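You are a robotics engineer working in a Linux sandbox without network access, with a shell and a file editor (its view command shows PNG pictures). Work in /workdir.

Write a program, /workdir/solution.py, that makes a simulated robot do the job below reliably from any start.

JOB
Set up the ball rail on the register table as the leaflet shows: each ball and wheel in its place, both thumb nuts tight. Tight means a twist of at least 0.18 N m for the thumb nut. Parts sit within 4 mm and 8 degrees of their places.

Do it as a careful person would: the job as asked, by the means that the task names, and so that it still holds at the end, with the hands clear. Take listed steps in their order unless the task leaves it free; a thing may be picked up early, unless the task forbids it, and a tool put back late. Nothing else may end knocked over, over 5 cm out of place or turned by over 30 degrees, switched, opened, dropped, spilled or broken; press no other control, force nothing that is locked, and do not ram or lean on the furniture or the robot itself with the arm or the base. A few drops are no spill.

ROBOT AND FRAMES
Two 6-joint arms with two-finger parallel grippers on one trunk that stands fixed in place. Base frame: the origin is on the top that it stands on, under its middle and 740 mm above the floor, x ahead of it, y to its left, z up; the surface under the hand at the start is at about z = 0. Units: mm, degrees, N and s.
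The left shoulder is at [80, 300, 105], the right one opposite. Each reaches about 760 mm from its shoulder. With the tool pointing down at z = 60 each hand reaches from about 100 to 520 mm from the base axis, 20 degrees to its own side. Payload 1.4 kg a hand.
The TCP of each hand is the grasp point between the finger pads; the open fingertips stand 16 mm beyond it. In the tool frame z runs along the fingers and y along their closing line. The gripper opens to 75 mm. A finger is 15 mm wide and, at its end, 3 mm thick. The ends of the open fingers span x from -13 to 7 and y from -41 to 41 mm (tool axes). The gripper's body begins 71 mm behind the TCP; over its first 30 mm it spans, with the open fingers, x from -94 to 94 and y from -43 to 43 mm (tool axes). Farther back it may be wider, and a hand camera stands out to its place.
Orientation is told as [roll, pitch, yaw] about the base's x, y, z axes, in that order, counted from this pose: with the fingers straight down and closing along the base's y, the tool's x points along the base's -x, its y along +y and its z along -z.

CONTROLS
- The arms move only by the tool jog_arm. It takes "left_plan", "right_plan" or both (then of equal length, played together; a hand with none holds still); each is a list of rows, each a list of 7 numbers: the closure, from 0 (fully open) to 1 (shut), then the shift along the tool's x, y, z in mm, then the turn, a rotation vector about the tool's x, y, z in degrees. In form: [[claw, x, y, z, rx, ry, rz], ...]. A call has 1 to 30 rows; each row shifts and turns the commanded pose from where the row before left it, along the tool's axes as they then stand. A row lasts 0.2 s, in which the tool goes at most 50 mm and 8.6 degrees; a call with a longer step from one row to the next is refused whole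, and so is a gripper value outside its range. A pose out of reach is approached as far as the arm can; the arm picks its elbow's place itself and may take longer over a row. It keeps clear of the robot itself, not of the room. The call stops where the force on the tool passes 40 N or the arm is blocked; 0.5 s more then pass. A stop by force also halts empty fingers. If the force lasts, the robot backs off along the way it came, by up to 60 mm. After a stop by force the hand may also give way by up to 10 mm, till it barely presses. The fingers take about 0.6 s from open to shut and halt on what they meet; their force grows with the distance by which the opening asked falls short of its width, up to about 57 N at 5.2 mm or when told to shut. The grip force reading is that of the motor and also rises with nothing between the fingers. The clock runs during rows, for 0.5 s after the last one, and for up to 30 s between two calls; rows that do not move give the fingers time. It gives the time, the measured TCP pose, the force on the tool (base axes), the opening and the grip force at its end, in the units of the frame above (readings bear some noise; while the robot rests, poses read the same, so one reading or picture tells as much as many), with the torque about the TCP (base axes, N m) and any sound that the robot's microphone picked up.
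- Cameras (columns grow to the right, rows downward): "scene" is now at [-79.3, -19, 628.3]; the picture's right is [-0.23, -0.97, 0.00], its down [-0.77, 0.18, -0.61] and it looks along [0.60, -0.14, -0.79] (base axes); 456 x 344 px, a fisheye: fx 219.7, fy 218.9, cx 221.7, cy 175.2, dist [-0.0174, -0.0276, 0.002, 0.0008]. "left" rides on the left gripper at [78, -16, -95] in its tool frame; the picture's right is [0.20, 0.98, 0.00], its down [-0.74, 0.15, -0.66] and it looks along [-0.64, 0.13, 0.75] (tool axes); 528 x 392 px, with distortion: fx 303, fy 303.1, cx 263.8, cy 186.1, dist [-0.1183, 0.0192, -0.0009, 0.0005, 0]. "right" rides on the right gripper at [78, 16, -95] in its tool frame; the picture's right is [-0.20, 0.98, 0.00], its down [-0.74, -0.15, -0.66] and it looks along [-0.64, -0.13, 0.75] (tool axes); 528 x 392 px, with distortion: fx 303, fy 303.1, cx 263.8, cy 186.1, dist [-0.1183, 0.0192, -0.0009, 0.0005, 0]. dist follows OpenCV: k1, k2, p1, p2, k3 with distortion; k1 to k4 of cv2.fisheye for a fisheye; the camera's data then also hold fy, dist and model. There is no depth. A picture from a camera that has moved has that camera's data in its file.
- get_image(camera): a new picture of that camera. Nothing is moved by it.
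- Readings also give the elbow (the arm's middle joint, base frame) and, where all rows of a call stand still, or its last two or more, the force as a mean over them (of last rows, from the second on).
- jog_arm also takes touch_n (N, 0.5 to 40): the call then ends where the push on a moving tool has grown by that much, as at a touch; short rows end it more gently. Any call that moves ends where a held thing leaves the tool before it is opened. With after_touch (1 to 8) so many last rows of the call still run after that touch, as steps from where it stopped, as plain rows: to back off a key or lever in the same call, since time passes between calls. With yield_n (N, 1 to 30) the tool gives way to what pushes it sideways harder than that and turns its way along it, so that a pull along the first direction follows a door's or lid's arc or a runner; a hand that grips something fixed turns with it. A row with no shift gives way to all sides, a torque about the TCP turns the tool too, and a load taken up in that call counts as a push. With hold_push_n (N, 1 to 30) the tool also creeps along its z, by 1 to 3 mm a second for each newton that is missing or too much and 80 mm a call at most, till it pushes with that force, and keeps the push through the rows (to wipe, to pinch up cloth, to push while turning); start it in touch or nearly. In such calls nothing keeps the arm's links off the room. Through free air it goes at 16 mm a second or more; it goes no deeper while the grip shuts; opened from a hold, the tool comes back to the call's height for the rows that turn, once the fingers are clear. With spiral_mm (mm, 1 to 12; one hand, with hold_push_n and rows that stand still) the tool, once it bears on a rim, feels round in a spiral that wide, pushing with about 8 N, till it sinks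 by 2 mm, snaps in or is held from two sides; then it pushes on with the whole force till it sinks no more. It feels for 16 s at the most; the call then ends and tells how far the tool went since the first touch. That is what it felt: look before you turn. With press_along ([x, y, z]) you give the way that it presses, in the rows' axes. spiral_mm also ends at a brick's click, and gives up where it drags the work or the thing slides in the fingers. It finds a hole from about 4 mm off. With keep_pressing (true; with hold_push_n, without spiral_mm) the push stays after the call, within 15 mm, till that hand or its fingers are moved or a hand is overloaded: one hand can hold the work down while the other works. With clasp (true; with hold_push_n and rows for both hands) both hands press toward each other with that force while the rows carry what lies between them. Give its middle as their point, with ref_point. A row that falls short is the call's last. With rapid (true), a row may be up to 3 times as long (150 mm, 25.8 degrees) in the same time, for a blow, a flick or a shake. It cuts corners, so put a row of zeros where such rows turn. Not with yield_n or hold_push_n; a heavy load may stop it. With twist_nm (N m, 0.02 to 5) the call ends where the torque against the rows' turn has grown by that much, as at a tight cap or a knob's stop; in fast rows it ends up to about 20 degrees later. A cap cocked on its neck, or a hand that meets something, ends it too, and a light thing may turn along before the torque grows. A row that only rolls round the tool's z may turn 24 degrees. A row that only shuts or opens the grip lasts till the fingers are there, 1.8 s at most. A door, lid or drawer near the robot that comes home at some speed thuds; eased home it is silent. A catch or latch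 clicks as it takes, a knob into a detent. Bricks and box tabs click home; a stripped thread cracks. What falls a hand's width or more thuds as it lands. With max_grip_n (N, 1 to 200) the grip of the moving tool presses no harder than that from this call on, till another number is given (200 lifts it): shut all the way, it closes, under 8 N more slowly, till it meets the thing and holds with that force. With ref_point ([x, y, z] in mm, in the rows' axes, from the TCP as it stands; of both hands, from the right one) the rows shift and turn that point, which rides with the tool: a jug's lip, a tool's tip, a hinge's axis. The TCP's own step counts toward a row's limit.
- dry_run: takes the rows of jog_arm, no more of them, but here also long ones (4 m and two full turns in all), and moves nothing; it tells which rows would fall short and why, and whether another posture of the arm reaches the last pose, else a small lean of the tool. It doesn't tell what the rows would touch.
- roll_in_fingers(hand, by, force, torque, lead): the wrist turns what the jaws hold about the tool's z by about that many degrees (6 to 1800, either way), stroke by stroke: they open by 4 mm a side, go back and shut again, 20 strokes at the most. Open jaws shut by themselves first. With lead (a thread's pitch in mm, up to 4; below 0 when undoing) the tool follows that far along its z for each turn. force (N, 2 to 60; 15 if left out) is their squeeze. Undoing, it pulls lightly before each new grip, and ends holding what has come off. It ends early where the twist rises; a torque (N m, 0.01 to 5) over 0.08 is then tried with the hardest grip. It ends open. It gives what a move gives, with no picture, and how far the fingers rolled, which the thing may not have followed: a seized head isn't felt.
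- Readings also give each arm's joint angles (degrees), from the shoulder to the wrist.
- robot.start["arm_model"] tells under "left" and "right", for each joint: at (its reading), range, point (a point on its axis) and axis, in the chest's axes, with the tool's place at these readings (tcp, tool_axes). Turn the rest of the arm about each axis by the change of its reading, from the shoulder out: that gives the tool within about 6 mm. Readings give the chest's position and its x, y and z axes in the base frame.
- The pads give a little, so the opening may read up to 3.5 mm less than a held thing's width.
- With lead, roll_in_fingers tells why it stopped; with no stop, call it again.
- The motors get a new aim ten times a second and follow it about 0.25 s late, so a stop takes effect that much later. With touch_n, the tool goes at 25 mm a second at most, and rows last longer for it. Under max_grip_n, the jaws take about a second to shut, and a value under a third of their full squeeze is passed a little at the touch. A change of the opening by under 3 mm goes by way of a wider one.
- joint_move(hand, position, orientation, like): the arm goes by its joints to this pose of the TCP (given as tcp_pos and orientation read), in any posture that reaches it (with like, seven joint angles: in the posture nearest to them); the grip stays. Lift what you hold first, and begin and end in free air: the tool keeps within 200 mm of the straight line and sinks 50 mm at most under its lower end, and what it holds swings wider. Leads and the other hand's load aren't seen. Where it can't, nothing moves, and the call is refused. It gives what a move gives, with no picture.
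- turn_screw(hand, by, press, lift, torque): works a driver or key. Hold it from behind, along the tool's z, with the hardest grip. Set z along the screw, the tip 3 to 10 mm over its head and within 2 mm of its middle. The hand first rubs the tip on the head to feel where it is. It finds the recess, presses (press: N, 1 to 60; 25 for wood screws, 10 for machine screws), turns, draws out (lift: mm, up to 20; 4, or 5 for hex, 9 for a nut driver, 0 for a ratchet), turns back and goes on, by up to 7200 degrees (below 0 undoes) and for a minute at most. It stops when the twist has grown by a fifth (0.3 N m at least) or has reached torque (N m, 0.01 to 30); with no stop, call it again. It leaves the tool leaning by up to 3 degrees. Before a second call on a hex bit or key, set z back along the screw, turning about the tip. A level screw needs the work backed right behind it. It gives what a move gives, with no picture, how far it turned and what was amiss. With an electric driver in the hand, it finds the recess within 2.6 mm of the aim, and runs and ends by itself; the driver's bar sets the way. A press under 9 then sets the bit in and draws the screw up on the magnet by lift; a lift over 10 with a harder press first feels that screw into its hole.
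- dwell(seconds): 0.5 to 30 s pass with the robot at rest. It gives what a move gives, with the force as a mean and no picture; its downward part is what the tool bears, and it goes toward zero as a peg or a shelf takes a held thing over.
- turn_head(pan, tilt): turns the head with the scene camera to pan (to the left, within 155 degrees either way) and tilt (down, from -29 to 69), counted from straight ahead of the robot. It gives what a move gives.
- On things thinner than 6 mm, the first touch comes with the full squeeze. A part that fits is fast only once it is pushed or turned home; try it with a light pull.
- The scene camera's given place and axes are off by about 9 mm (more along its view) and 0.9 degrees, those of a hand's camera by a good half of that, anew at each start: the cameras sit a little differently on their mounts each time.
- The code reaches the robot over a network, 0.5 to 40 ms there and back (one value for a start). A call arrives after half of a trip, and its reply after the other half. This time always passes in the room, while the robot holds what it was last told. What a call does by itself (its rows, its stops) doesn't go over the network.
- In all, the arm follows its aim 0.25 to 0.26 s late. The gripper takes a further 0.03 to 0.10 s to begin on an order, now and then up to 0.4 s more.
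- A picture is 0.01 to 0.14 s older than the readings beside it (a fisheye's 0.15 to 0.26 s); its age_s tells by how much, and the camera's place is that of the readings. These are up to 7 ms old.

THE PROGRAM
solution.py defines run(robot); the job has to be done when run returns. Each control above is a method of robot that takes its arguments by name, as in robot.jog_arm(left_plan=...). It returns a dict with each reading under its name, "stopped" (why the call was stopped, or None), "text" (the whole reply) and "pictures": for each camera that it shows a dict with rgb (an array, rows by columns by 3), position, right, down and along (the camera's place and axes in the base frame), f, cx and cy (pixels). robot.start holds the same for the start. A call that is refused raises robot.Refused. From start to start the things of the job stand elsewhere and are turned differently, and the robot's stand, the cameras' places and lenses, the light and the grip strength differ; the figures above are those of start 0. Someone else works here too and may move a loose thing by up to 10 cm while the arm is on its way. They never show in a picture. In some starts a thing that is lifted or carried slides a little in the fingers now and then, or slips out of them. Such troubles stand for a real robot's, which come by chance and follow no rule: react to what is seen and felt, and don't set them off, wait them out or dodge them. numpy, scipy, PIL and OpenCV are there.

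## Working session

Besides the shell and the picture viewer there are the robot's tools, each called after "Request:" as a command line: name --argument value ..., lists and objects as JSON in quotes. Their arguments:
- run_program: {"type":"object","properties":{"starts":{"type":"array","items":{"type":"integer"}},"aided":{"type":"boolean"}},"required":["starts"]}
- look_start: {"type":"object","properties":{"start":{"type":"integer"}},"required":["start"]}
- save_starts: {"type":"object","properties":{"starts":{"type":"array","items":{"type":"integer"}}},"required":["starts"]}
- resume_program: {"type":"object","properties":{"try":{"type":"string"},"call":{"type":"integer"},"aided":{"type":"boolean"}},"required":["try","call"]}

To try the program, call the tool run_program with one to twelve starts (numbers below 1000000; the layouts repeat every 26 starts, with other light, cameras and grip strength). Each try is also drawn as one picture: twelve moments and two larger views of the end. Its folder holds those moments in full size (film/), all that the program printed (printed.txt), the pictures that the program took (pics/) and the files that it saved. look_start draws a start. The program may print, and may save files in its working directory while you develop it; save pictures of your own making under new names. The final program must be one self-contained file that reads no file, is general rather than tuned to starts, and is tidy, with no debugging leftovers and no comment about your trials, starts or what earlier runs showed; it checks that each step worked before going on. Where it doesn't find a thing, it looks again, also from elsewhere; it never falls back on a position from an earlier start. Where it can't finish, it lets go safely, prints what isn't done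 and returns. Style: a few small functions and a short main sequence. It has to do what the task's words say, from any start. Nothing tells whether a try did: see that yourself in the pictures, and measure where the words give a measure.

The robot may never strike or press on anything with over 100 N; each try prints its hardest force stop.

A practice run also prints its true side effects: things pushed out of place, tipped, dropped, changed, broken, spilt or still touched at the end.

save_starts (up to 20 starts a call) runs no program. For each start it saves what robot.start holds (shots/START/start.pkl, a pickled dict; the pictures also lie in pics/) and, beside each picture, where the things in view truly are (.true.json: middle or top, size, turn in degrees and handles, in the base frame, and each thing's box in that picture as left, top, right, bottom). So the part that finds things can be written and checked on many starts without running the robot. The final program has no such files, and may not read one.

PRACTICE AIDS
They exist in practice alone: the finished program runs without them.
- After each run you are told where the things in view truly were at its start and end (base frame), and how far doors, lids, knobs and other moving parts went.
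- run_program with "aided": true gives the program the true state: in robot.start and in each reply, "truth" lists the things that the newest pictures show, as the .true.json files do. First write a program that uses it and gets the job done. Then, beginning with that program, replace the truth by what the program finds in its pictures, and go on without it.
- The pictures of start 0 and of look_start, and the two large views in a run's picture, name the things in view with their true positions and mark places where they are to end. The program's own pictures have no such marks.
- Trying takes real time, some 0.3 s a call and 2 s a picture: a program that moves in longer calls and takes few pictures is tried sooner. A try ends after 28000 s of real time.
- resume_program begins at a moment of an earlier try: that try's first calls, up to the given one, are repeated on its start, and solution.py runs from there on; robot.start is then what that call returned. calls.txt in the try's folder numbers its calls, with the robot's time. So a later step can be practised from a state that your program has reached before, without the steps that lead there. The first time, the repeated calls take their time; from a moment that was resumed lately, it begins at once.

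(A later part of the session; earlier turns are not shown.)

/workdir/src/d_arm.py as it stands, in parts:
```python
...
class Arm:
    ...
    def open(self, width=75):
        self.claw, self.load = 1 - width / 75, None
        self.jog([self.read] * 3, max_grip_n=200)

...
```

```bash
cd /workdir; cat > anom.py <<'E'
import sys,re,glob,os
for r in sorted(glob.glob(sys.argv[1])):
    out=[]; f=r+'/log.txt' if os.path.exists(r+'/log.txt') else r+'/printed.txt'
    for l in open(f):
        l=l.strip()
        m=re.match(r'\[(\d+)\] (fit|ball) (held|look|pick)_(\w+) .*share (\S+) step \[(.*)\]',l)
        if m:
            v=[float(x) for x in m[6].split()]
            if max(map(abs,v[:3]))>(5.5 if m[3]=='pick' else 3.2) or (len(v)>3 and max(map(abs,v[3:]))>3.5) or float(m[5])<.38: out.append(l)
        elif 'Trouble' in l or ('!' in l and 'torque grew' not in l) or 'Not done' in l: out.append(l[:200])
        elif 'wiggle' in l: out.append(l.split(',')[0])
        elif 'cinch' in l: out.append(l)
    print('==',r[5:],' | '.join(x for x in out if 'wiggle' in x))
    for x in out:
        if 'wiggle' not in x: print('    ',x)
E
python3 anom.py 'runs/027*'
```

```text
== 027_start10 
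== 027_start12 [223] wiggle (2.5 | [280] wiggle (2.5
== 027_start13 [264] wiggle (2.5 | [710] wiggle (2.5 | [718] wiggle (3.5
     Trouble: the ball rail has been moved
     Trouble: the right hand cannot grip the thumb nut
     Trouble: the right hand cannot grip the thumb nut
     Trouble: the right hand cannot grip the thumb nut
== 027_start15 
== 027_start16 
     [57] ! left hand out of reach, approached as far as the arm can: row 5 (row 5: the arm would meet the robot's body; short by 10.0 mm and 2.0 degrees)
== 027_start17 [318] wiggle (2.5 | [324] wiggle (3.5
== 027_start18 
== 027_start4 
     [133] ! stopped in row 3 (left hand): the held thing left the tool; the commanded pose is now the measured one
     Trouble: the left arm was stopped in row 3 (left hand): the held thing left the tool; the commanded pose is now the measured one
== 027_start6 
     [193] ! stopped in row 3 (right hand): the held thing left the tool; the commanded pose is now the measured one
     Trouble: the right arm was stopped in row 3 (right hand): the held thing left the tool; the commanded pose is now the measured one
== 027_start63 [236] wiggle (2.5 | [242] wiggle (3.5
== 027_start8 
     Trouble: the right camera does not show its fingers clearly
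     Trouble: the right camera does not show its fingers clearly
     Trouble: the right camera does not show its fingers clearly
     Trouble: the right camera does not show its fingers clearly
     [163] ! left hand out of reach, approached as far as the arm can: row 9 (row 9: the arm would meet the robot's body; short by 22.0 mm and 2.0 degrees)
     [386] fit pick_black n=154 share 0.10 step [-0.01 -0.49  0.01 -0.01 -0.02  0.  ]
     Trouble: the thumb nut has been moved
== 027_start9 [249] wiggle (2.5 | [255] wiggle (3.5 | [308] wiggle (2.5 | [315] wiggle (3.5
```

```bash
cd /workdir && ls && wc -l src/*.py && cat build.sh && cat hooks.py && python3 anom.py 'runs/027*' | head -150
```

```text
__pycache__
anom.py
ba0.pkl
ba0.py
build.sh
cam.py
col0.py
crop.py
devlib.py
dl.py
dv.py
e1.py
ed.py
fing0.py
fing1.py
hooks.py
kin1.py
kin2.py
lib.py
mont.py
nut1.py
nut2.py
parts0.py
pics
rail0.py
rail1.py
runs
shots
solution.py
src
src_bak1
src_bak2
src_bak3
start0
t1.py
t10.py
t2.py
t3.py
t4.py
t5.py
t6.py
t7.py
t8.py
t9.py
t_cal.py
t_spots.py
tab1.py
tab2.py
tab3.py
tab_items.pkl
tab_items2.pkl
tab_items3.pkl
v
vision.py
x0.py
x1.py
x2.py
x3.py
x4.py
x5.py
  291 src/a_vision.py
  221 src/b_things.py
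   92 src/c_kin.py
  271 src/d_arm.py
  412 src/e_steps.py
   52 src/f_main.py
 1339 total
#!/bin/bash
# build.sh [experiment.py]: solution.py = src (+ hooks + experiment)
cd /workdir
if [ -z "$1" ]; then cat src/*.py > solution.py; else cat src/*.py hooks.py $1 > solution.py; fi
python3 -m py_compile solution.py


# ================================================================ development hooks
import pickle, time, sys, traceback
np.set_printoptions(suppress=True, precision=2, linewidth=220)
N = [0]; LOG = []; T0 = time.time()
class Counted:
    def __init__(self, robot): self.robot, self.start, self.Refused = robot, robot.start, robot.Refused
    def __getattr__(self, name):
        def call(**a):
            N[0] += 1
            r = getattr(self.robot, name)(**a)
            for l in r['text'].split('\n'):
                if name != 'dry_run' and any(w in l for w in ('reach', 'stop', 'sound', 'heard', 'click', 'thud', 'roll', 'felt', 'sank', 'left the')) and not l.startswith('stopped: None'): print(f'   [{N[0]}] !', l[:400])
            return r
        return call
_init = Cell.__init__
def init(self, robot): _init(self, Counted(robot))
Cell.__init__ = init
def checkpoint(cell, name):
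    robot, cell.robot = cell.robot, None
    state = {k: v for k, v in cell.state.items() if k != 'pictures'}
    pickle.dump(dict(n=N[0], state=state, view=cell.view.__dict__, cell={k: v for k, v in cell.__dict__.items() if k not in ('arms', 'state', 'robot', 'view')and not isinstance(v,Kind)},
                     arms=[{**{k: v for k, v in a.__dict__.items() if k not in ('cell', 'linkage', 'load')}, 'load': a.load and a.load.name, 'sightings': a.linkage.sightings} for a in cell.arms]), open(f'cp_{name}.pkl', 'wb'))
    cell.robot = robot; print(f'#### checkpoint {name} call {N[0]} t={cell.state["time"]} real={time.time()-T0:.0f}')
def restore(robot, path):
    d = pickle.load(open(path, 'rb')); cell = Cell.__new__(Cell); cell.robot = Counted(robot); cell.view = Picture.__new__(Picture); cell.view.__dict__.update(d['view']); cell.state = {**d['state'], **robot.start}; cell.__dict__.update(d['cell']); cell.arms = []; N[0] = d['n']
    kinds = {k.name: k for k in globals().values() if isinstance(k, Kind)}
    for a in d['arms']:
        arm = Arm.__new__(Arm); arm.cell = cell; arm.linkage = Linkage(cell.state['arm_model'][a['side']], cell.state['chest position'])
        arm.linkage.sightings = a.pop('sightings'); arm.__dict__.update(a); arm.load = kinds.get(a['load']); cell.arms.append(arm)
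    return cell
_fit = fit
def fit(pic, outline, T, spread, pixels=0, degrees=0):
    r = _fit(pic, outline, T, spread, pixels, degrees)
    who = sys._getframe(1).f_code.co_name; who = sys._getframe(2).f_code.co_name + '_' + sys._getframe(1).f_locals['kind'].tone if who == 'measure' else who
    if who in ('<listcomp>', 'measure_held'): return r
    return report(pic, outline, T, r, who)
def report(pic, outline, T, r, who):
    print(f'   [{N[0]}] fit {who} n={len(outline)} share {r.share:.2f} step', step_of(inv(T) @ r.pose))
    im = (255 * (np.clip(pic.rgb, 0, 255) / 255) ** .75).astype(np.uint8)[..., ::-1].copy()
    im[pic.hidden > 0] = im[pic.hidden > 0] * 0.8 + np.array([30, 0, 0])
    im = cv2.resize(im, None, fx=1.5, fy=1.5, interpolation=cv2.INTER_CUBIC)
    p, uv, n, c, w = seen_edges(pic, outline, r.pose)
    if len(p):
        off, cl = find_edges(pic, uv, n, c, 2)
        for q, a, b in zip(uv, off, cl): cv2.circle(im, tuple(int(v) for v in np.round(((q + .5) * 1.5 - .5) * 8)), 7, (0, 255, 0) if abs(a) < 1 and b > .4 else (0, 0, 255), -1, cv2.LINE_AA, 3)
    LOG.append(0); cv2.imwrite(f'f{N[0]:03d}_{len(LOG):03d}_{who}.jpg', im if pic.fisheye else im[::-1, ::-1])
    return r

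_look = Arm.look
LOOKS = []
def look(self, *a, **k):
    try:
        pic = None; pic = _look(self, *a, **k); return pic
    finally:
        d = self.cell.state['pictures'][self.side]
        LOOKS.append(dict(n=N[0], side=self.side, data={**d, 'rgb': cv2.imencode('.png', d['rgb'])[1]}, pose=None if pic is None else pic.pose, mount=self.mount, tool=self.pose, width=float(self.reading('width')),
                          load=self.load and self.load.name, in_hand=self.in_hand, table=self.cell.table, who=sys._getframe(1).f_code.co_name))
        pickle.dump(LOOKS[-1], open(f'look{N[0]:03d}.pkl', 'wb'))
Arm.look = look

_fit_ball = fit_ball
def fit_ball(pic, kind, T, spread):
    r = _fit_ball(pic, kind, T, spread); who = sys._getframe(2).f_code.co_name + '_' + kind.tone
    print(f'   [{N[0]}] ball {who} share {r.share:.2f} step', (inv(T) @ r.pose)[:3, 3])
    im = (255 * (np.clip(pic.rgb, 0, 255) / 255) ** .75).astype(np.uint8)[..., ::-1].copy()
    im = cv2.resize(im, None, fx=1.5, fy=1.5, interpolation=cv2.INTER_CUBIC)
    for q in pic.project(circle(r.pose[:3, 3], 11, unit(r.pose[:3, 3] - pic.pose[:3, 3]))[0]): cv2.circle(im, tuple(int(v) for v in np.round(((q + .5) * 1.5 - .5) * 8)), 7, (0, 255, 255), -1, cv2.LINE_AA, 3)
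    LOG.append(0); cv2.imwrite(f'f{N[0]:03d}_{len(LOG):03d}_{who}.jpg', im[::-1, ::-1])
    return r
_go = Arm.go
def go(self, *goals, **a):
    try: _go(self, *goals, **a)
    finally:
        with open('moves.txt', 'a') as f:
            print(f'[{N[0]}] {self.side[0]} {sys._getframe(1).f_code.co_name}<{sys._getframe(2).f_code.co_name} goal', goals[-1][:3, 3].round(1), rotvec(goals[-1][:3, :3] @ DOWN).round(0), 'miss', offset(self.pose, goals[-1]).round(1), 'F', self.reading('ft_force'), 'w', self.reading('width'), file=f)
Arm.go = go

def traced(name, show):
    f = globals()[name]
    def g(*a, **k):
        r = f(*a, **k); print(f'   [{N[0]}] {name}', show(r, *a, **k)); return r
    globals()[name] = g
traced('choose_grip', lambda r, arm, pic, kind, T, goals: (arm.side, kind.name, T[:3, 3], 'lean %.0f roll %.0f' % (np.degrees(np.arccos(min(1, -r[2, 2]))), arm.roll(r))))
traced('in_place', lambda r, pic, kind, seat: (kind.name, bool(r)))
traced('wiggle', lambda r, arm, radius: (radius, (arm.pose @ arm.in_hand)[:3, 3]))
traced('lower', lambda r, arm, seat, rim: step_of(inv(seat) @ arm.pose @ arm.in_hand))
traced('cinch', lambda r, arm, friction: (r, friction, arm.reading('moment')))
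_attempt = attempt
def attempt(cell, step, *a):
    r = _attempt(cell, step, *a); cell.done = getattr(cell, 'done', 0) + 1
    checkpoint(cell, str(cell.done)); return r
def resume(robot, path, done, until=99):
    cell = restore(robot, path); cell.done = done
    for step in STEPS[done:until]:
        if not attempt(cell, *step[1:]): print('FAILED', step[0]); break
    attempt(cell, clear_hands)

_held = measure_held
def measure_held(pic, kind, T):
    r = _held(pic, kind, T)
    if kind not in BALLS: report(pic, kind.outline, T, r, 'held_' + kind.tone)
    return r
== 027_start10 
== 027_start12 [223] wiggle (2.5 | [280] wiggle (2.5
== 027_start13 [264] wiggle (2.5 | [710] wiggle (2.5 | [718] wiggle (3.5
     Trouble: the ball rail has been moved
     Trouble: the right hand cannot grip the thumb nut
     Trouble: the right hand cannot grip the thumb nut
     Trouble: the right hand cannot grip the thumb nut
== 027_start15 
== 027_start16 
     [57] ! left hand out of reach, approached as far as the arm can: row 5 (row 5: the arm would meet the robot's body; short by 10.0 mm and 2.0 degrees)
== 027_start17 [318] wiggle (2.5 | [324] wiggle (3.5
== 027_start18 
== 027_start4 
     [133] ! stopped in row 3 (left hand): the held thing left the tool; the commanded pose is now the measured one
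     Trouble: the left arm was stopped in row 3 (left hand): the held thing left the tool; the commanded pose is now the measured one
== 027_start6 
     [193] ! stopped in row 3 (right hand): the held thing left the tool; the commanded pose is now the measured one
     Trouble: the right arm was stopped in row 3 (right hand): the held thing left the tool; the commanded pose is now the measured one
== 027_start63 [236] wiggle (2.5 | [242] wiggle (3.5
== 027_start8 
     Trouble: the right camera does not show its fingers clearly
     Trouble: the right camera does not show its fingers clearly
     Trouble: the right camera does not show its fingers clearly
     Trouble: the right camera does not show its fingers clearly
     [163] ! left hand out of reach, approached as far as the arm can: row 9 (row 9: the arm would meet the robot's body; short by 22.0 mm and 2.0 degrees)
     [386] fit pick_black n=154 share 0.10 step [-0.01 -0.49  0.01 -0.01 -0.02  0.  ]
     Trouble: the thumb nut has been moved
== 027_start9 [249] wiggle (2.5 | [255] wiggle (3.5 | [308] wiggle (2.5 | [315] wiggle (3.5
```

```bash
cd /workdir && cat src/a_vision.py src/b_things.py
```

```text
"""Sets up the ball rail on the register table. Lengths are in mm, angles in degrees, forces in N."""
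from collections import namedtuple
from dataclasses import dataclass

import cv2
import numpy as np
from scipy.linalg import block_diag
from scipy.spatial.transform import Rotation

X, Y, Z = np.eye(3)


# ---------------------------------------------------------------- frames

def unit(v):
    return v / (np.linalg.norm(v, axis=-1, keepdims=True) + 1e-12)


def turn(rotvec):
    return Rotation.from_rotvec(rotvec, degrees=True).as_matrix()


def rotvec(R):
    return Rotation.from_matrix(R).as_rotvec(degrees=True)


def frame(p=(0, 0, 0), R=np.eye(3)):
    T = np.eye(4)
    T[:3, :3], T[:3, 3] = R, p
    return T


def inv(T):
    return frame(-T[:3, :3].T @ T[:3, 3], T[:3, :3].T)


def apply(T, points):
    return np.asarray(points, float) @ T[:3, :3].T + T[:3, 3]


def nudge(d):
    """The frame of a small step: a shift in mm, then a rotation vector in degrees."""
    return frame(d[:3], turn(d[3:]))


def step_of(T):
    return np.r_[T[:3, 3], rotvec(T[:3, :3])]


# ---------------------------------------------------------------- pictures

# Colours as log(red / green), log(blue / green) and log(green) less those of the bench, with their spreads.
TONES = {"bench": ((0, 0, -0.1), (0.06, 0.07, 0.5)), "cream": ((0.16, 0.1, 0.45), (0.07, 0.08, 0.25)),
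         "olive": ((0.18, -0.09, -0.1), (0.06, 0.07, 0.3)), "wood": ((0.39, -0.18, -0.3), (0.1, 0.12, 0.4)),
         "blue": ((-0.11, 0.46, -0.6), (0.13, 0.15, 0.5)), "yellow": ((0.24, -1.2, 0.4), (0.13, 0.45, 0.5)),
         "orange": ((0.62, -0.6, -0.15), (0.14, 0.22, 0.4)), "red": ((1.1, 0.07, -0.9), (0.35, 0.15, 0.5)),
         "green": ((-0.55, -0.27, 0), (0.22, 0.13, 0.5)), "steel": ((0.12, 0.17, 0.05), (0.08, 0.07, 0.35)),
         "black": ((0.13, 0.21, -0.9), (0.09, 0.1, 0.35))}


class Picture:
    """A camera picture with its lens and the camera's pose."""

    def __init__(self, data):
        self.rgb = cv2.GaussianBlur(data["rgb"].astype(np.float32), (0, 0), 0.6)
        self.f = np.array([data["f"], data["fy"]])
        self.c = np.array([data["cx"], data["cy"]])
        self.dist, self.fisheye = np.array(data["dist"], float), data["model"] == "fisheye"
        axes = np.array([data["right"], data["down"], data["along"]]).T
        self.pose = frame(data["position"], Rotation.from_matrix(axes).as_matrix())
        self.hidden = np.zeros(self.rgb.shape[:2], np.uint8)
        self.shades = None

    def pixels(self, q):
        """Pixels of points given in the camera's frame."""
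        d = self.dist
        if self.fisheye:
            r = np.hypot(q[..., 0], q[..., 1]) + 1e-9
            t = np.arctan2(r, q[..., 2])
            xy = q[..., :2] * (t * np.polyval([*d[::-1], 1], t * t) / r)[..., None]
        else:
            a, b = np.moveaxis(q[..., :2] / np.maximum(q[..., 2:], 1e-3), -1, 0)
            r2 = np.minimum(a * a + b * b, 2.5)
            k = 1 + d[0] * r2 + d[1] * r2 ** 2 + d[4] * r2 ** 3
            xy = np.stack([a * k + 2 * d[2] * a * b + d[3] * (r2 + 2 * a * a),
                           b * k + d[2] * (r2 + 2 * b * b) + 2 * d[3] * a * b], -1)
        return np.clip(xy * self.f + self.c, -9999, 9999)

    def project(self, points):
        return self.pixels(apply(inv(self.pose), points))

    def sample(self, uv):
        uv = uv.astype(np.float32)
        return cv2.remap(self.rgb, uv[..., 0], uv[..., 1], cv2.INTER_LINEAR, borderMode=cv2.BORDER_REPLICATE)

    def shows(self, uv, rim=4):
        h, w = self.hidden.shape
        u, v = np.moveaxis(np.round(uv).astype(int), -1, 0)
        inside = (u >= rim) & (u < w - rim) & (v >= rim) & (v < h - rim)
        return inside & (self.hidden[np.clip(v, 0, h - 1), np.clip(u, 0, w - 1)] == 0)

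    def shade(self, name):
        """How surely each pixel has that colour (0 to 1); colours are told relative to the bench's."""
        if self.shades is None:
            tone = np.log(self.rgb + 6) @ np.array([[1, 0, 0], [-1, -1, 1], [0, 1, 0]], np.float32)
            red, blue, light = np.moveaxis(tone, -1, 0)
            bench = (red < -0.02) & (blue < -0.04) & (light > 3.6) & (red + blue < -0.25) & (abs(red - blue) < 0.33)
            tone -= np.median(tone[bench], 0) if bench.sum() > 500 else np.float32([-0.12, -0.22, 4.7])
            odds = {key: 1 / (1 + np.sum(((tone - np.float32(mean)) / np.float32(spread)) ** 2, -1)) ** 3
                    for key, (mean, spread) in TONES.items()}
            total = sum(odds.values()) + 1e-4
            self.shades = {key: value / total for key, value in odds.items()}
        return self.shades[name]

    def hide(self, points, rim=3):
        """Leave out of all fits what the convex hull of these points covers."""
        points = np.asarray(points, float)
        q = apply(inv(self.pose), points[:, None, None] + np.linspace(0, 1, 9)[:, None] * (points - points[:, None])[:, :, None])
        q = q.reshape(-1, 3)
        q = q[q[:, 2] > 10]
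        if len(q) > 2:
            hull = cv2.convexHull(np.round(self.pixels(q)).astype(np.int32))
            cv2.fillConvexPoly(self.hidden, hull, 1)
            cv2.polylines(self.hidden, [hull], True, 1, 2 * rim)


# ---------------------------------------------------------------- outlines
# An outline is an array with one row for each sample of an edge: its point, its direction, the way
# to its inner side, the normals of the two faces that meet in it, the colour that grows toward the
# inner side, and (radius of its rounding, length it stands for, weight).

def edge(points, tangent, inward, colour, faces=None, radius=0.0, weight=1.0):
    points = np.asarray(points, float)
    spacing = np.linalg.norm(points[1] - points[0])
    one, two = faces if faces is not None else (0 * Z, 0 * Z)
    parts = points, tangent, inward, one, two, colour, (radius, spacing, weight)
    return np.stack([np.broadcast_to(np.asarray(a, float), points.shape) for a in parts], 1)


def line(a, b, inward, colour, spacing=2.5, **kw):
    a, b = np.array(a, float), np.array(b, float)
    n = max(2, int(np.linalg.norm(b - a) / spacing))
    return edge(a + (b - a) * ((np.arange(n) + 0.5) / n)[:, None], unit(b - a), inward, colour, **kw)


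def circle(centre, r, axis=Z, n=24):
    """Points of a circle, its directions there and the ways out from its centre."""
    u = unit(np.cross(axis, X if abs(axis[0]) < 0.7 else Y))
    angle = np.arange(n)[:, None] * 2 * np.pi / n
    out = np.cos(angle) * u + np.sin(angle) * np.cross(axis, u)
    return np.asarray(centre, float) + r * out, np.cross(axis, out), out


def disc(centre, r, colour, axis=Z, n=24, **kw):
    points, tangent, out = circle(centre, r, axis, n)
    return edge(points, tangent, -out, colour, **kw)


def polygon(corners, colour, **kw):
    """A flat patch; its corners run anticlockwise as seen from above."""
    corners = np.array(corners, float)
    return np.concatenate([line(a, b, np.cross(Z, unit(b - a)), colour, **kw)
                           for a, b in zip(corners, np.roll(corners, -1, 0))])


def block(low, high, colour, **kw):
    """The contour of a box: those of its edges show that part a seen face from an unseen one."""
    box, parts = np.array([low, high], float), []
    for k in range(3):
        i, j = (k + 1) % 3, (k + 2) % 3
        for a, b in ((0, 0), (0, 1), (1, 0), (1, 1)):
            ends = box.copy()
            ends[:, i], ends[:, j] = box[a, i], box[b, j]
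            one, two = np.eye(3)[i] * (2 * a - 1), np.eye(3)[j] * (2 * b - 1)
            parts.append(line(*ends, -one - two, colour, faces=(one, two), **kw))
    return np.concatenate(parts)


def drum(a, b, r, colour, n=32, **kw):
    """The contour of a cylinder from a to b."""
    a, b = np.array(a, float), np.array(b, float)
    axis, parts = unit(b - a), []
    for centre, cap in ((a, -axis), (b, axis)):
        points, tangent, out = circle(centre, r, axis, n)
        parts.append(edge(points, tangent, -out - cap, colour, faces=(out, cap), **kw))
    return np.concatenate(parts + [rod(a, b, r, colour, **kw)])


def rod(a, b, r, colour, **kw):
    """The two straight sides of a cylinder; an edge with no inner side has it on its left."""
    return np.concatenate([line(p, q, 0 * Z, colour, 2.0, radius=r, **kw) for p, q in ((a, b), (b, a))])


def placed(T, outline):
    out = outline.copy()
    out[:, :5] = outline[:, :5] @ T[:3, :3].T
    out[:, 0] += T[:3, 3]
    return out


EDGE_NOISE = 0.7
Fit = namedtuple("Fit", "pose share information")


def seen_edges(pic, outline, T):
    """The samples that show with the thing at T: points, pixels, inward normals, colours, weights."""
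    to_cam = inv(pic.pose) @ T
    p, tangent, inward, one, two, colour, extra = np.moveaxis(outline, 1, 0)
    sight = unit(inv(to_cam)[:3, 3] - p)
    side = unit(np.cross(tangent, sight))
    side *= np.where(np.sum(side * inward, 1) < 0, -1, 1)[:, None]
    p = p - extra[:, :1] * side
    q = apply(to_cam, p)
    uv = pic.pixels(q)
    along = pic.pixels(apply(to_cam, p + 0.1 * tangent)) - uv
    normal = unit(along[:, ::-1] * [1, -1])
    normal *= np.sign(np.sum(normal * (pic.pixels(apply(to_cam, p + 0.1 * side)) - uv), 1))[:, None]
    weight = extra[:, 2] * np.minimum(1, np.linalg.norm(along, axis=1) * extra[:, 1] * 10 / 2.5)
    keep = (np.sum(one * sight, 1) * np.sum(two * sight, 1) <= 0) & (q[:, 2] > 30) & pic.shows(uv)
    return p[keep], uv[keep], normal[keep], colour[keep], weight[keep]


def find_edges(pic, uv, normal, colour, reach):
    """How far along each normal the picture's edge lies (pixels), and how clear it is (0 to 1)."""
    s = np.arange(-reach - 1.0, reach + 1.1, 0.5)
    spots = uv[:, None] + s[:, None] * normal[:, None]
    aside = (normal[:, ::-1] * [1, -1])[:, None]
    profile = np.einsum("nsc,nc->ns", sum(pic.sample(spots + k * aside) for k in (-1, 0, 1)) / 3, colour)
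    slope = profile[:, 2:] - profile[:, :-2]
    s, mid = s[2:-2], slope[:, 1:-1]
    peak = (mid >= slope[:, :-2]) & (mid > slope[:, 2:]) & (mid > 0) & pic.shows(spots[:, 2:-2], 1)
    k = np.argmax(peak * np.sqrt(np.abs(mid)) * np.exp(-0.5 * (s / reach) ** 2), 1)
    rows = np.arange(len(uv))
    before, top, after = (slope[rows, k + i] for i in range(3))
    offset = s[k] + 0.25 * np.clip((after - before) / (2 * top - before - after + 1e-6), -1, 1)
    return offset, peak[rows, k] * top ** 2 / (top ** 2 + 3.0 ** 2)


def refine(pic, outline, T, expected, hold):
    """Fit the outline's pose to the picture's edges, starting at T; hold ties it to the expected pose."""
    for reach in (7, 4, 2.5, 2):
        p, uv, normal, colour, weight = seen_edges(pic, outline, T)
        if len(p) < 8:
            return Fit(expected, 0.0, 0 * hold)
        offset, clear = find_edges(pic, uv, normal, colour, reach)
        goal = np.sum(uv * normal, 1) + offset

        def misfit(pose):
            return np.sum(pic.project(apply(pose, p)) * normal, 1) - goal

        miss = -offset
        J = np.stack([(misfit(T @ nudge(d)) - miss) / 0.01 for d in 0.01 * np.eye(6)], 1)
        for scale in (reach / 2, reach / 3, reach / 4, reach / 5):
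            w = weight * clear / (1 + (miss / scale) ** 2) ** 2 / EDGE_NOISE ** 2
            T = T @ nudge(-np.linalg.solve(J.T * w @ J + hold, J.T @ (w * miss) + hold @ step_of(inv(expected) @ T)))
            miss = misfit(T)
    return Fit(T, np.sum(weight * clear / (1 + (miss / 0.8) ** 4)) / np.sum(weight), J.T * w @ J)


def search(pic, outline, T, pixels, degrees):
    """Poses near T, as from a turned camera, at which the outline best lies on the picture's edges."""
    p, uv, normal, colour, weight = seen_edges(pic, outline, T)
    if len(p) < 8:
        return []
    pick = np.linspace(0, len(p) - 1, min(len(p), 250)).astype(int)
    uv, normal, colour, weight = uv[pick], normal[pick], colour[pick], weight[pick]
    soft = cv2.GaussianBlur(pic.rgb, (0, 0), 1.3)
    slopes = np.concatenate([cv2.Sobel(soft, -1, 1, 0), cv2.Sobel(soft, -1, 0, 1)], 2) / 8 * (pic.hidden == 0)[..., None]
    pad = int(pixels) + 60
    slopes = np.pad(slopes, ((pad, pad), (pad, pad), (0, 0)))
    n, found = int(pixels) // 2 * 2, []
    for roll in np.arange(-degrees, degrees + 0.1, 1.5):
        spin = turn([0, 0, roll])[:2, :2]
        score = 0
        for (u, v), (a, b), c, w in zip(np.round((uv - pic.c) @ spin.T + pic.c + pad).astype(int), normal @ spin.T, colour, weight):
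            patch = slopes[v - n:v + n + 1:2, u - n:u + n + 1:2] @ np.array([[*(a * c), *(b * c)], [*(b * c), *(-a * c)]], np.float32).T
            score = score + w * np.clip((patch[..., 0] - np.abs(patch[..., 1])) / 3, 0, 1)
        score = score.astype(np.float32)
        for v, u in np.argwhere(score == cv2.dilate(score, np.ones((7, 7)))):
            found.append((score[v, u], np.degrees((n - 2 * v) / pic.f[1]), np.degrees((2 * u - n) / pic.f[0]), roll))
    return [pic.pose @ frame(R=turn(angles)) @ inv(pic.pose) @ T for _, *angles in sorted(found, reverse=True)[:5]]


def fit(pic, outline, T, spread, pixels=0, degrees=0):
    """The best pose of an outline expected at T, sought that many pixels and degrees around it.

    spread: how far the pose may differ from T in its own axes (mm, degrees), or its covariance.
    """
    hold = np.linalg.inv(spread if np.ndim(spread) == 2 else np.diag(np.square(spread)))
    starts = [T] + (search(pic, outline, T, pixels, degrees) if pixels else [])
    return max((refine(pic, outline, start, T, hold) for start in starts), key=lambda found: found.share)


# ---------------------------------------------------------------- the things
# The table's frame lies on the bench midway between the studs, with y against the red arrow. The
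# rail and the keeper have their length along x and their underside at z = 0; a nut stands on z = 0.
# A ball and a wheel have their frame in their middle, the wheel its axle along y.

DARK, PALE = np.array([-1, -1, -1]) / 3, np.array([1.5, -1.2, 0])
RED, BLUE, YELLOW = np.array([1, -0.7, -0.3]), np.array([0, -1, 1]), np.array([0.5, 0.5, -1])
ORANGE, STEEL = np.array([1, -0.5, -0.5]), np.array([-1, -1, 2])

TABLE_TOP, STUD_TOP, STUD_SPAN = 12, 50, 115
POCKET_PITCH, FORK_SPAN, BAR_PASS = 28, 165, 80
RAIL_SEAT, KEEPER_SEAT, NUT_SEAT, THREAD_TOP = 15, 32, 38, 44


def corners(low, high):
    return np.array([(x, y, z) for x in (low[0], high[0]) for y in (low[1], high[1]) for z in (low[2], high[2])], float)


def table_outline(bare):
    z = TABLE_TOP
    arrow = [(0, 100.2), (11.9, 131.5), (4.1, 131.5), (4.1, 169.9), (-4.1, 169.9), (-4.1, 131.5), (-11.9, 131.5)]
    parts = [polygon([(x - 40.95, y, z) for x, y in arrow], RED, spacing=1.5)]
    for s in (1, -1):
        parts += [disc((x, s * 198, z + 0.6), 3.9, DARK, n=14) for x in (-47.9, 27.8)]
        parts += [line((x, s * (0 if bare else 182), z), (x, s * 200, z), -np.sign(x) * X, DARK) for x in (-13.93, 13.93)]
        if bare:
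            parts.append(rod((0, s * STUD_SPAN, z + 8), (0, s * STUD_SPAN, STUD_TOP - 4), 3, STEEL, weight=0.2))
    rim, guide = np.array([(-57.1, -207.3, 0), (47, -207.3, 0), (47, 207.3, 0), (-57.1, 207.3, 0)]), unit(X + Z / 2)
    for a, b in zip(rim, np.roll(rim, -1, 0)):
        inward = np.cross(Z, unit(b - a))
        top = guide if inward[0] < -0.5 else Z
        parts.append(line(a + 9.3 * Z, b + 9.3 * Z, inward - Z, PALE, 4, radius=2.7, faces=(top, -inward), weight=0.5))
    parts.append(line((45.8, -195, 17.3), (45.8, 195, 17.3), -X - Z, PALE, 4, faces=(Z, guide), weight=0.3))
    return np.concatenate(parts)


def rail_outline(covered=False):
    body = block((-135, -16.9, 0), (135, 16.9, 11.8), BLUE)
    parts = [body[np.abs(body[:, 1, 0]) > 0.5]]
    for s in (1, -1):
        for t in (1, -1):
            for a, b in ((135.3, 160.2), (169.7, 178.4)):
                prong = block(*np.sort([(s * a, t * 8.6, 12), (s * b, t * 14.7, 26)], 0), BLUE, spacing=1.5, weight=0.7)
                parts.append(prong[prong[:, 0, 2] > 12])
        if not covered:
            parts += [disc((s * STUD_SPAN, 0, 17), 3.5, DARK, n=14), disc((s * STUD_SPAN, 0, 17), 10, -DARK, weight=0.3)]
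    if not covered:
        parts += [disc((k * POCKET_PITCH, 0, 11.8), 11.9, 0.2 * DARK - BLUE, n=28) for k in range(-3, 4)]
    return np.concatenate(parts)


def keeper_outline():
    return np.concatenate([block((-128, -15, 0), (128, 15, 6), YELLOW)]
                          + [disc((k * POCKET_PITCH, 0, 6), 7.85, -YELLOW) for k in range(-3, 4)]
                          + [disc((s * STUD_SPAN, 0, 6), 3.5, -YELLOW, n=14) for s in (1, -1)])


def nut_outline():
    knob = drum((0, 0, 13.4), (0, 0, 24.2), 13.6, DARK + np.array([0.5, -1, 0.5]))
    foot = drum((0, 0, 0), (0, 0, 3), 9.6, DARK)
    ring = [disc((0, 0, 26), 9.4, DARK, weight=0.5), disc((0, 0, 26), 8.2, -DARK, weight=0.5)]
    return np.concatenate([knob, foot[foot[:, 0, 2] < 0.1], *ring])


def wheel_outline(colour):
    wheel = drum((0, -6, 0), (0, 6, 0), 21.8, colour, n=48)
    return wheel[wheel[:, 0, 2] > -9]


def finger_outline(width):
    parts = []
    for s in (1, -1):
        tip, back, heel, knee, root, wing = (np.array([(5.3, 0, 16), (5.3, 2.8, 16), (-7.5, 0, 16), (5.3, 7.55, -11.05),
                                                       (5.3, 21.6, -45), (-38.7, 1.3, -20)]) + Y * width / 2) * [1, s, 1]
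        parts += [line(back, knee, -s * Y, DARK, 1.5), line(knee, root, -s * Y, DARK, 1.5), line(tip, back, -Z, DARK, 0.6),
                  line(heel, wing, s * Y, DARK, 1.5), line(tip, heel, s * Y, DARK, 1.5)]
    return np.concatenate(parts)


CAMERA = corners((70, -25, -110), (98, 25, -80))


def hand_parts(width):
    """The corners of the convex parts of the hand, in the tool's frame."""
    end = [(5.3, 0, 16), (5.3, 2.8, 16), (-7.5, 0, 16), (5.3, 7.6, -11), (-39, 1.3, -20), (5.3, 0, -11)]
    root = [(5.3, 7.6, -11), (5.3, 0, -11), (-39, 1.3, -20), (-60, 1.5, -45), (-60, 2, -70), (6, 29, -58), (6, 29, -75), (6, 3, -75)]
    base = corners((-90, 0, -71), (6, 6, -62))
    fingers = [(np.array(part) + Y * width / 2) * [1, s, 1] for part in (end, root, base) for s in (1, -1)]
    return fingers + [corners((-94, -43, -101), (8, 43, -66))]


@dataclass(eq=False)
class Kind:
    name: str
    tone: str
    outline: np.ndarray
    patch: tuple  # half the length and width that it covers as seen from above,
    level: float  # at this height
    rest: float = 0  # the height of its frame where it lies in wait
    box: np.ndarray = None
    spread: tuple = ()  # how far its pose may differ from the expected one where it lies,
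    play: tuple = ()  # and in the fingers
    hold: tuple = ()  # the height of the point by which it is held, and how far beyond the TCP that is held
    width: float = 0
    squeeze: float = 200


def ball(name, tone):
    return Kind(name, tone, None, (11, 11), 16, 16, corners((-9, -9, -9), (9, 9, 9)), (8, 8, 0.5), (3, 0.5, 2), (0, 11), 22, 25)


def wheel(name, tone, edge):
    return Kind(name, tone, wheel_outline(edge), (20, 11), 31, 22, corners((-21, -10, -22), (21, 10, 22)),
                (8, 8, 1, 2, 0.1, 3), (3, 0.5, 3, 0.5, 0.1, 0.5), (0, 24), 12, 30)


TABLE = Kind("register table", "cream", table_outline(True), (210, 55), 12)
RAIL = Kind("ball rail", "blue", rail_outline(), (179, 17), 12, 0, corners((-179, -17, 0), (179, 17, 26)),
            (15, 10, 2, 1, 1, 3), (4, 1, 3, 0.7, 4, 0.7), (6, 12.5), 34)
KEEPER = Kind("keeper bar", "yellow", keeper_outline(), (128, 15), 12, 6, corners((-128, -15, 0), (128, 15, 6)),
              (10, 10, 6, 1, 1, 3), (4, 1, 3, 0.7, 4, 0.7), (3, 13.5), 30)
NUT = Kind("thumb nut", "black", nut_outline(), (14, 14), 18, 0, corners((-13, -13, 0), (13, 13, 26)),
           (8, 8, 0.5, 0.5, 0.5, 0.1), (2, 0.5, 1.5, 0.5, 1.5, 0.1), (19, 8), 27.5)
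RUBBER_WHEEL, BRUSH_WHEEL = wheel("rubber wheel", "black", DARK), wheel("brush wheel", "orange", ORANGE)
STEEL_BALL, GLASS_BALL, PLASTIC_BALL = ball("steel ball", "steel"), ball("glass ball", "green"), ball("plastic ball", "red")
BARS, WHEELS, BALLS = (RAIL, KEEPER), (RUBBER_WHEEL, BRUSH_WHEEL), (STEEL_BALL, GLASS_BALL, PLASTIC_BALL)


def fit_ball(pic, kind, T, spread):
    """Fit a ball to the round patch of its colour within 10 mm of T."""
    sight = unit(T[:3, 3] - pic.pose[:3, 3])
    across = unit(np.cross(sight, pic.pose[:3, 1]))
    a, b = np.meshgrid(*[np.arange(-28, 28.1, 0.5)] * 2)
    grid, r = a[..., None] * across + b[..., None] * np.cross(sight, across), np.hypot(a, b)
    uv = pic.project(T[:3, 3] + grid).astype(np.float32)
    shown = np.float32(pic.shows(uv, 1))
    colour = shown * cv2.remap(pic.shade(kind.tone), uv[..., 0], uv[..., 1], cv2.INTER_LINEAR)
    disc, ring = np.float32(np.clip((11 - r) / 3, 0, 1)), np.float32((r > 11) & (r < 15))
    inside = cv2.filter2D(colour, -1, disc) / disc.sum()
    around = cv2.filter2D(colour, -1, ring) / (cv2.filter2D(shown, -1, ring) + 50)
    score = np.where(r < 10, inside - 1.3 * around, -1)
    best = np.argmax(score - 0.025 * (r / max(spread)) ** 2)
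    shift, way = grid.reshape(-1, 3)[best] @ T[:3, :3], sight @ T[:3, :3]
    weighed = way / np.square(spread[:3])
    return Fit(T @ frame(shift - way * (shift @ weighed) / (way @ weighed)), score.flat[best], None)


def measure(pic, kind, T, pixels=0, spread=None):
    """Fit a thing expected at T to the picture; a bar is also tried one pocket to either side."""
    spread = spread or kind.spread
    if kind in BALLS:
        return fit_ball(pic, kind, T, spread)
    found = fit(pic, kind.outline, T, spread, pixels, 3 if kind in BARS else 0)
    others = [fit(pic, kind.outline, found.pose @ frame(k * POCKET_PITCH * X), spread) for k in (1, -1) if kind in BARS]
    return max([found] + others, key=lambda one: one.share - (0 if one is found else 0.02))


def measure_held(pic, kind, T):
    """Fit a thing that was at T in the tool's frame; it may have slid and turned between the pads."""
    if kind in BALLS:
        return fit_ball(pic, kind, T, kind.play)
    pads = frame(kind.hold[1] * Z)
    tilts = (0,) if kind in WHEELS else range(-18, 19, 6)
    fits = [fit(pic, kind.outline, pads @ frame(R=turn(tilt * Y)) @ inv(pads) @ T, kind.play, 24, 3 * (kind in BARS)) for tilt in tilts]
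    return fits[np.argmax([found.share - abs(tilt) / 150 for found, tilt in zip(fits, tilts)])]


def coloured(pic, kind, T):
    """The share of the thing's middle that has its colour in the picture."""
    spots = apply(T, np.mean(kind.box, 0) + np.stack(np.meshgrid(*[np.linspace(-4, 4, 5)] * 3), -1).reshape(-1, 3))
    uv = pic.project(spots + (14 * Z if kind in WHEELS else 6 * Z if kind is NUT else 0))
    u, v = np.round(uv[pic.shows(uv)]).astype(int).T
    return pic.shade(kind.tone)[v, u].sum() / len(uv)


# ---------------------------------------------------------------- finding things by their colour

CELL = 2.0
BENCH = np.stack(np.meshgrid(np.arange(-60, 760, CELL), np.arange(-640, 640, CELL), [0.0], indexing="ij"), -1)[:, :, 0]


def from_above(pic, image, level):
    """An image laid out on the bench's grid at that height, and where the picture shows the grid."""
    q = apply(inv(pic.pose), BENCH + level * Z)
    uv = pic.pixels(q).astype(np.float32)
    shown = pic.shows(uv, 1) & (q[..., 2] > 30)
    return cv2.remap(image, uv[..., 0], uv[..., 1], cv2.INTER_LINEAR), shown


def stencils(kind, yaw):
    """Weights that add up to 1: those of the thing's patch, and those of a rim around it."""
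    long, wide = kind.patch
    n = int((long + 16) / CELL)
    grid = np.stack(np.meshgrid(*[np.arange(-n, n + 1) * CELL] * 2, [0], indexing="ij"), -1)[:, :, 0]
    along, across, _ = np.moveaxis(grid @ turn(yaw * Z), -1, 0)
    outside = np.maximum(abs(along) - long, abs(across) - wide)
    if long < 50:
        outside = np.hypot(np.maximum(abs(along) - long + wide, 0), across) - wide
    patch, rim = np.clip(-outside / 4, 0, 1), np.clip(np.minimum(outside / 6, (16 - outside) / 3), 0, 1)
    return np.float32(patch / patch.sum()), np.float32(rim / rim.sum())


def spots(pic, kind, yaws, table=None):
    """Where the picture shows a patch like the thing's on the bench or the table: (score, pose), the best first."""
    colour = pic.shade(kind.tone) + (pic.shade("olive") + pic.shade("steel") if kind is TABLE else 0)
    layers, shown = from_above(pic, np.dstack([colour, pic.shade("bench") + pic.shade("wood")]), kind.level)
    colour, ground = np.moveaxis(layers, -1, 0)
    if kind in BARS:
        ground = 1 - colour
    elif table is not None:
        on_table = np.all(np.abs(apply(inv(table), BENCH)[..., :2] + [5, 0]) < TABLE.patch[::-1], -1)
        ground = np.where(on_table, 1 - colour, ground)
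    colour, ground = np.float32(np.where(shown, colour, 0.35)), np.float32(np.where(shown, ground, 0.75))
    scores = np.array([cv2.filter2D(colour, -1, patch) + cv2.filter2D(ground, -1, rim) - 1
                       for patch, rim in (stencils(kind, yaw) for yaw in yaws)])
    best = scores.max(0)
    peaks = np.argwhere((best == cv2.dilate(best, np.ones((13, 13)))) & (best > 0.26))
    found = [(best[i, j], frame(BENCH[i, j] + kind.rest * Z, turn(yaws[scores[:, i, j].argmax()] * Z))) for i, j in peaks]
    return sorted(found, key=lambda spot: -spot[0])
```

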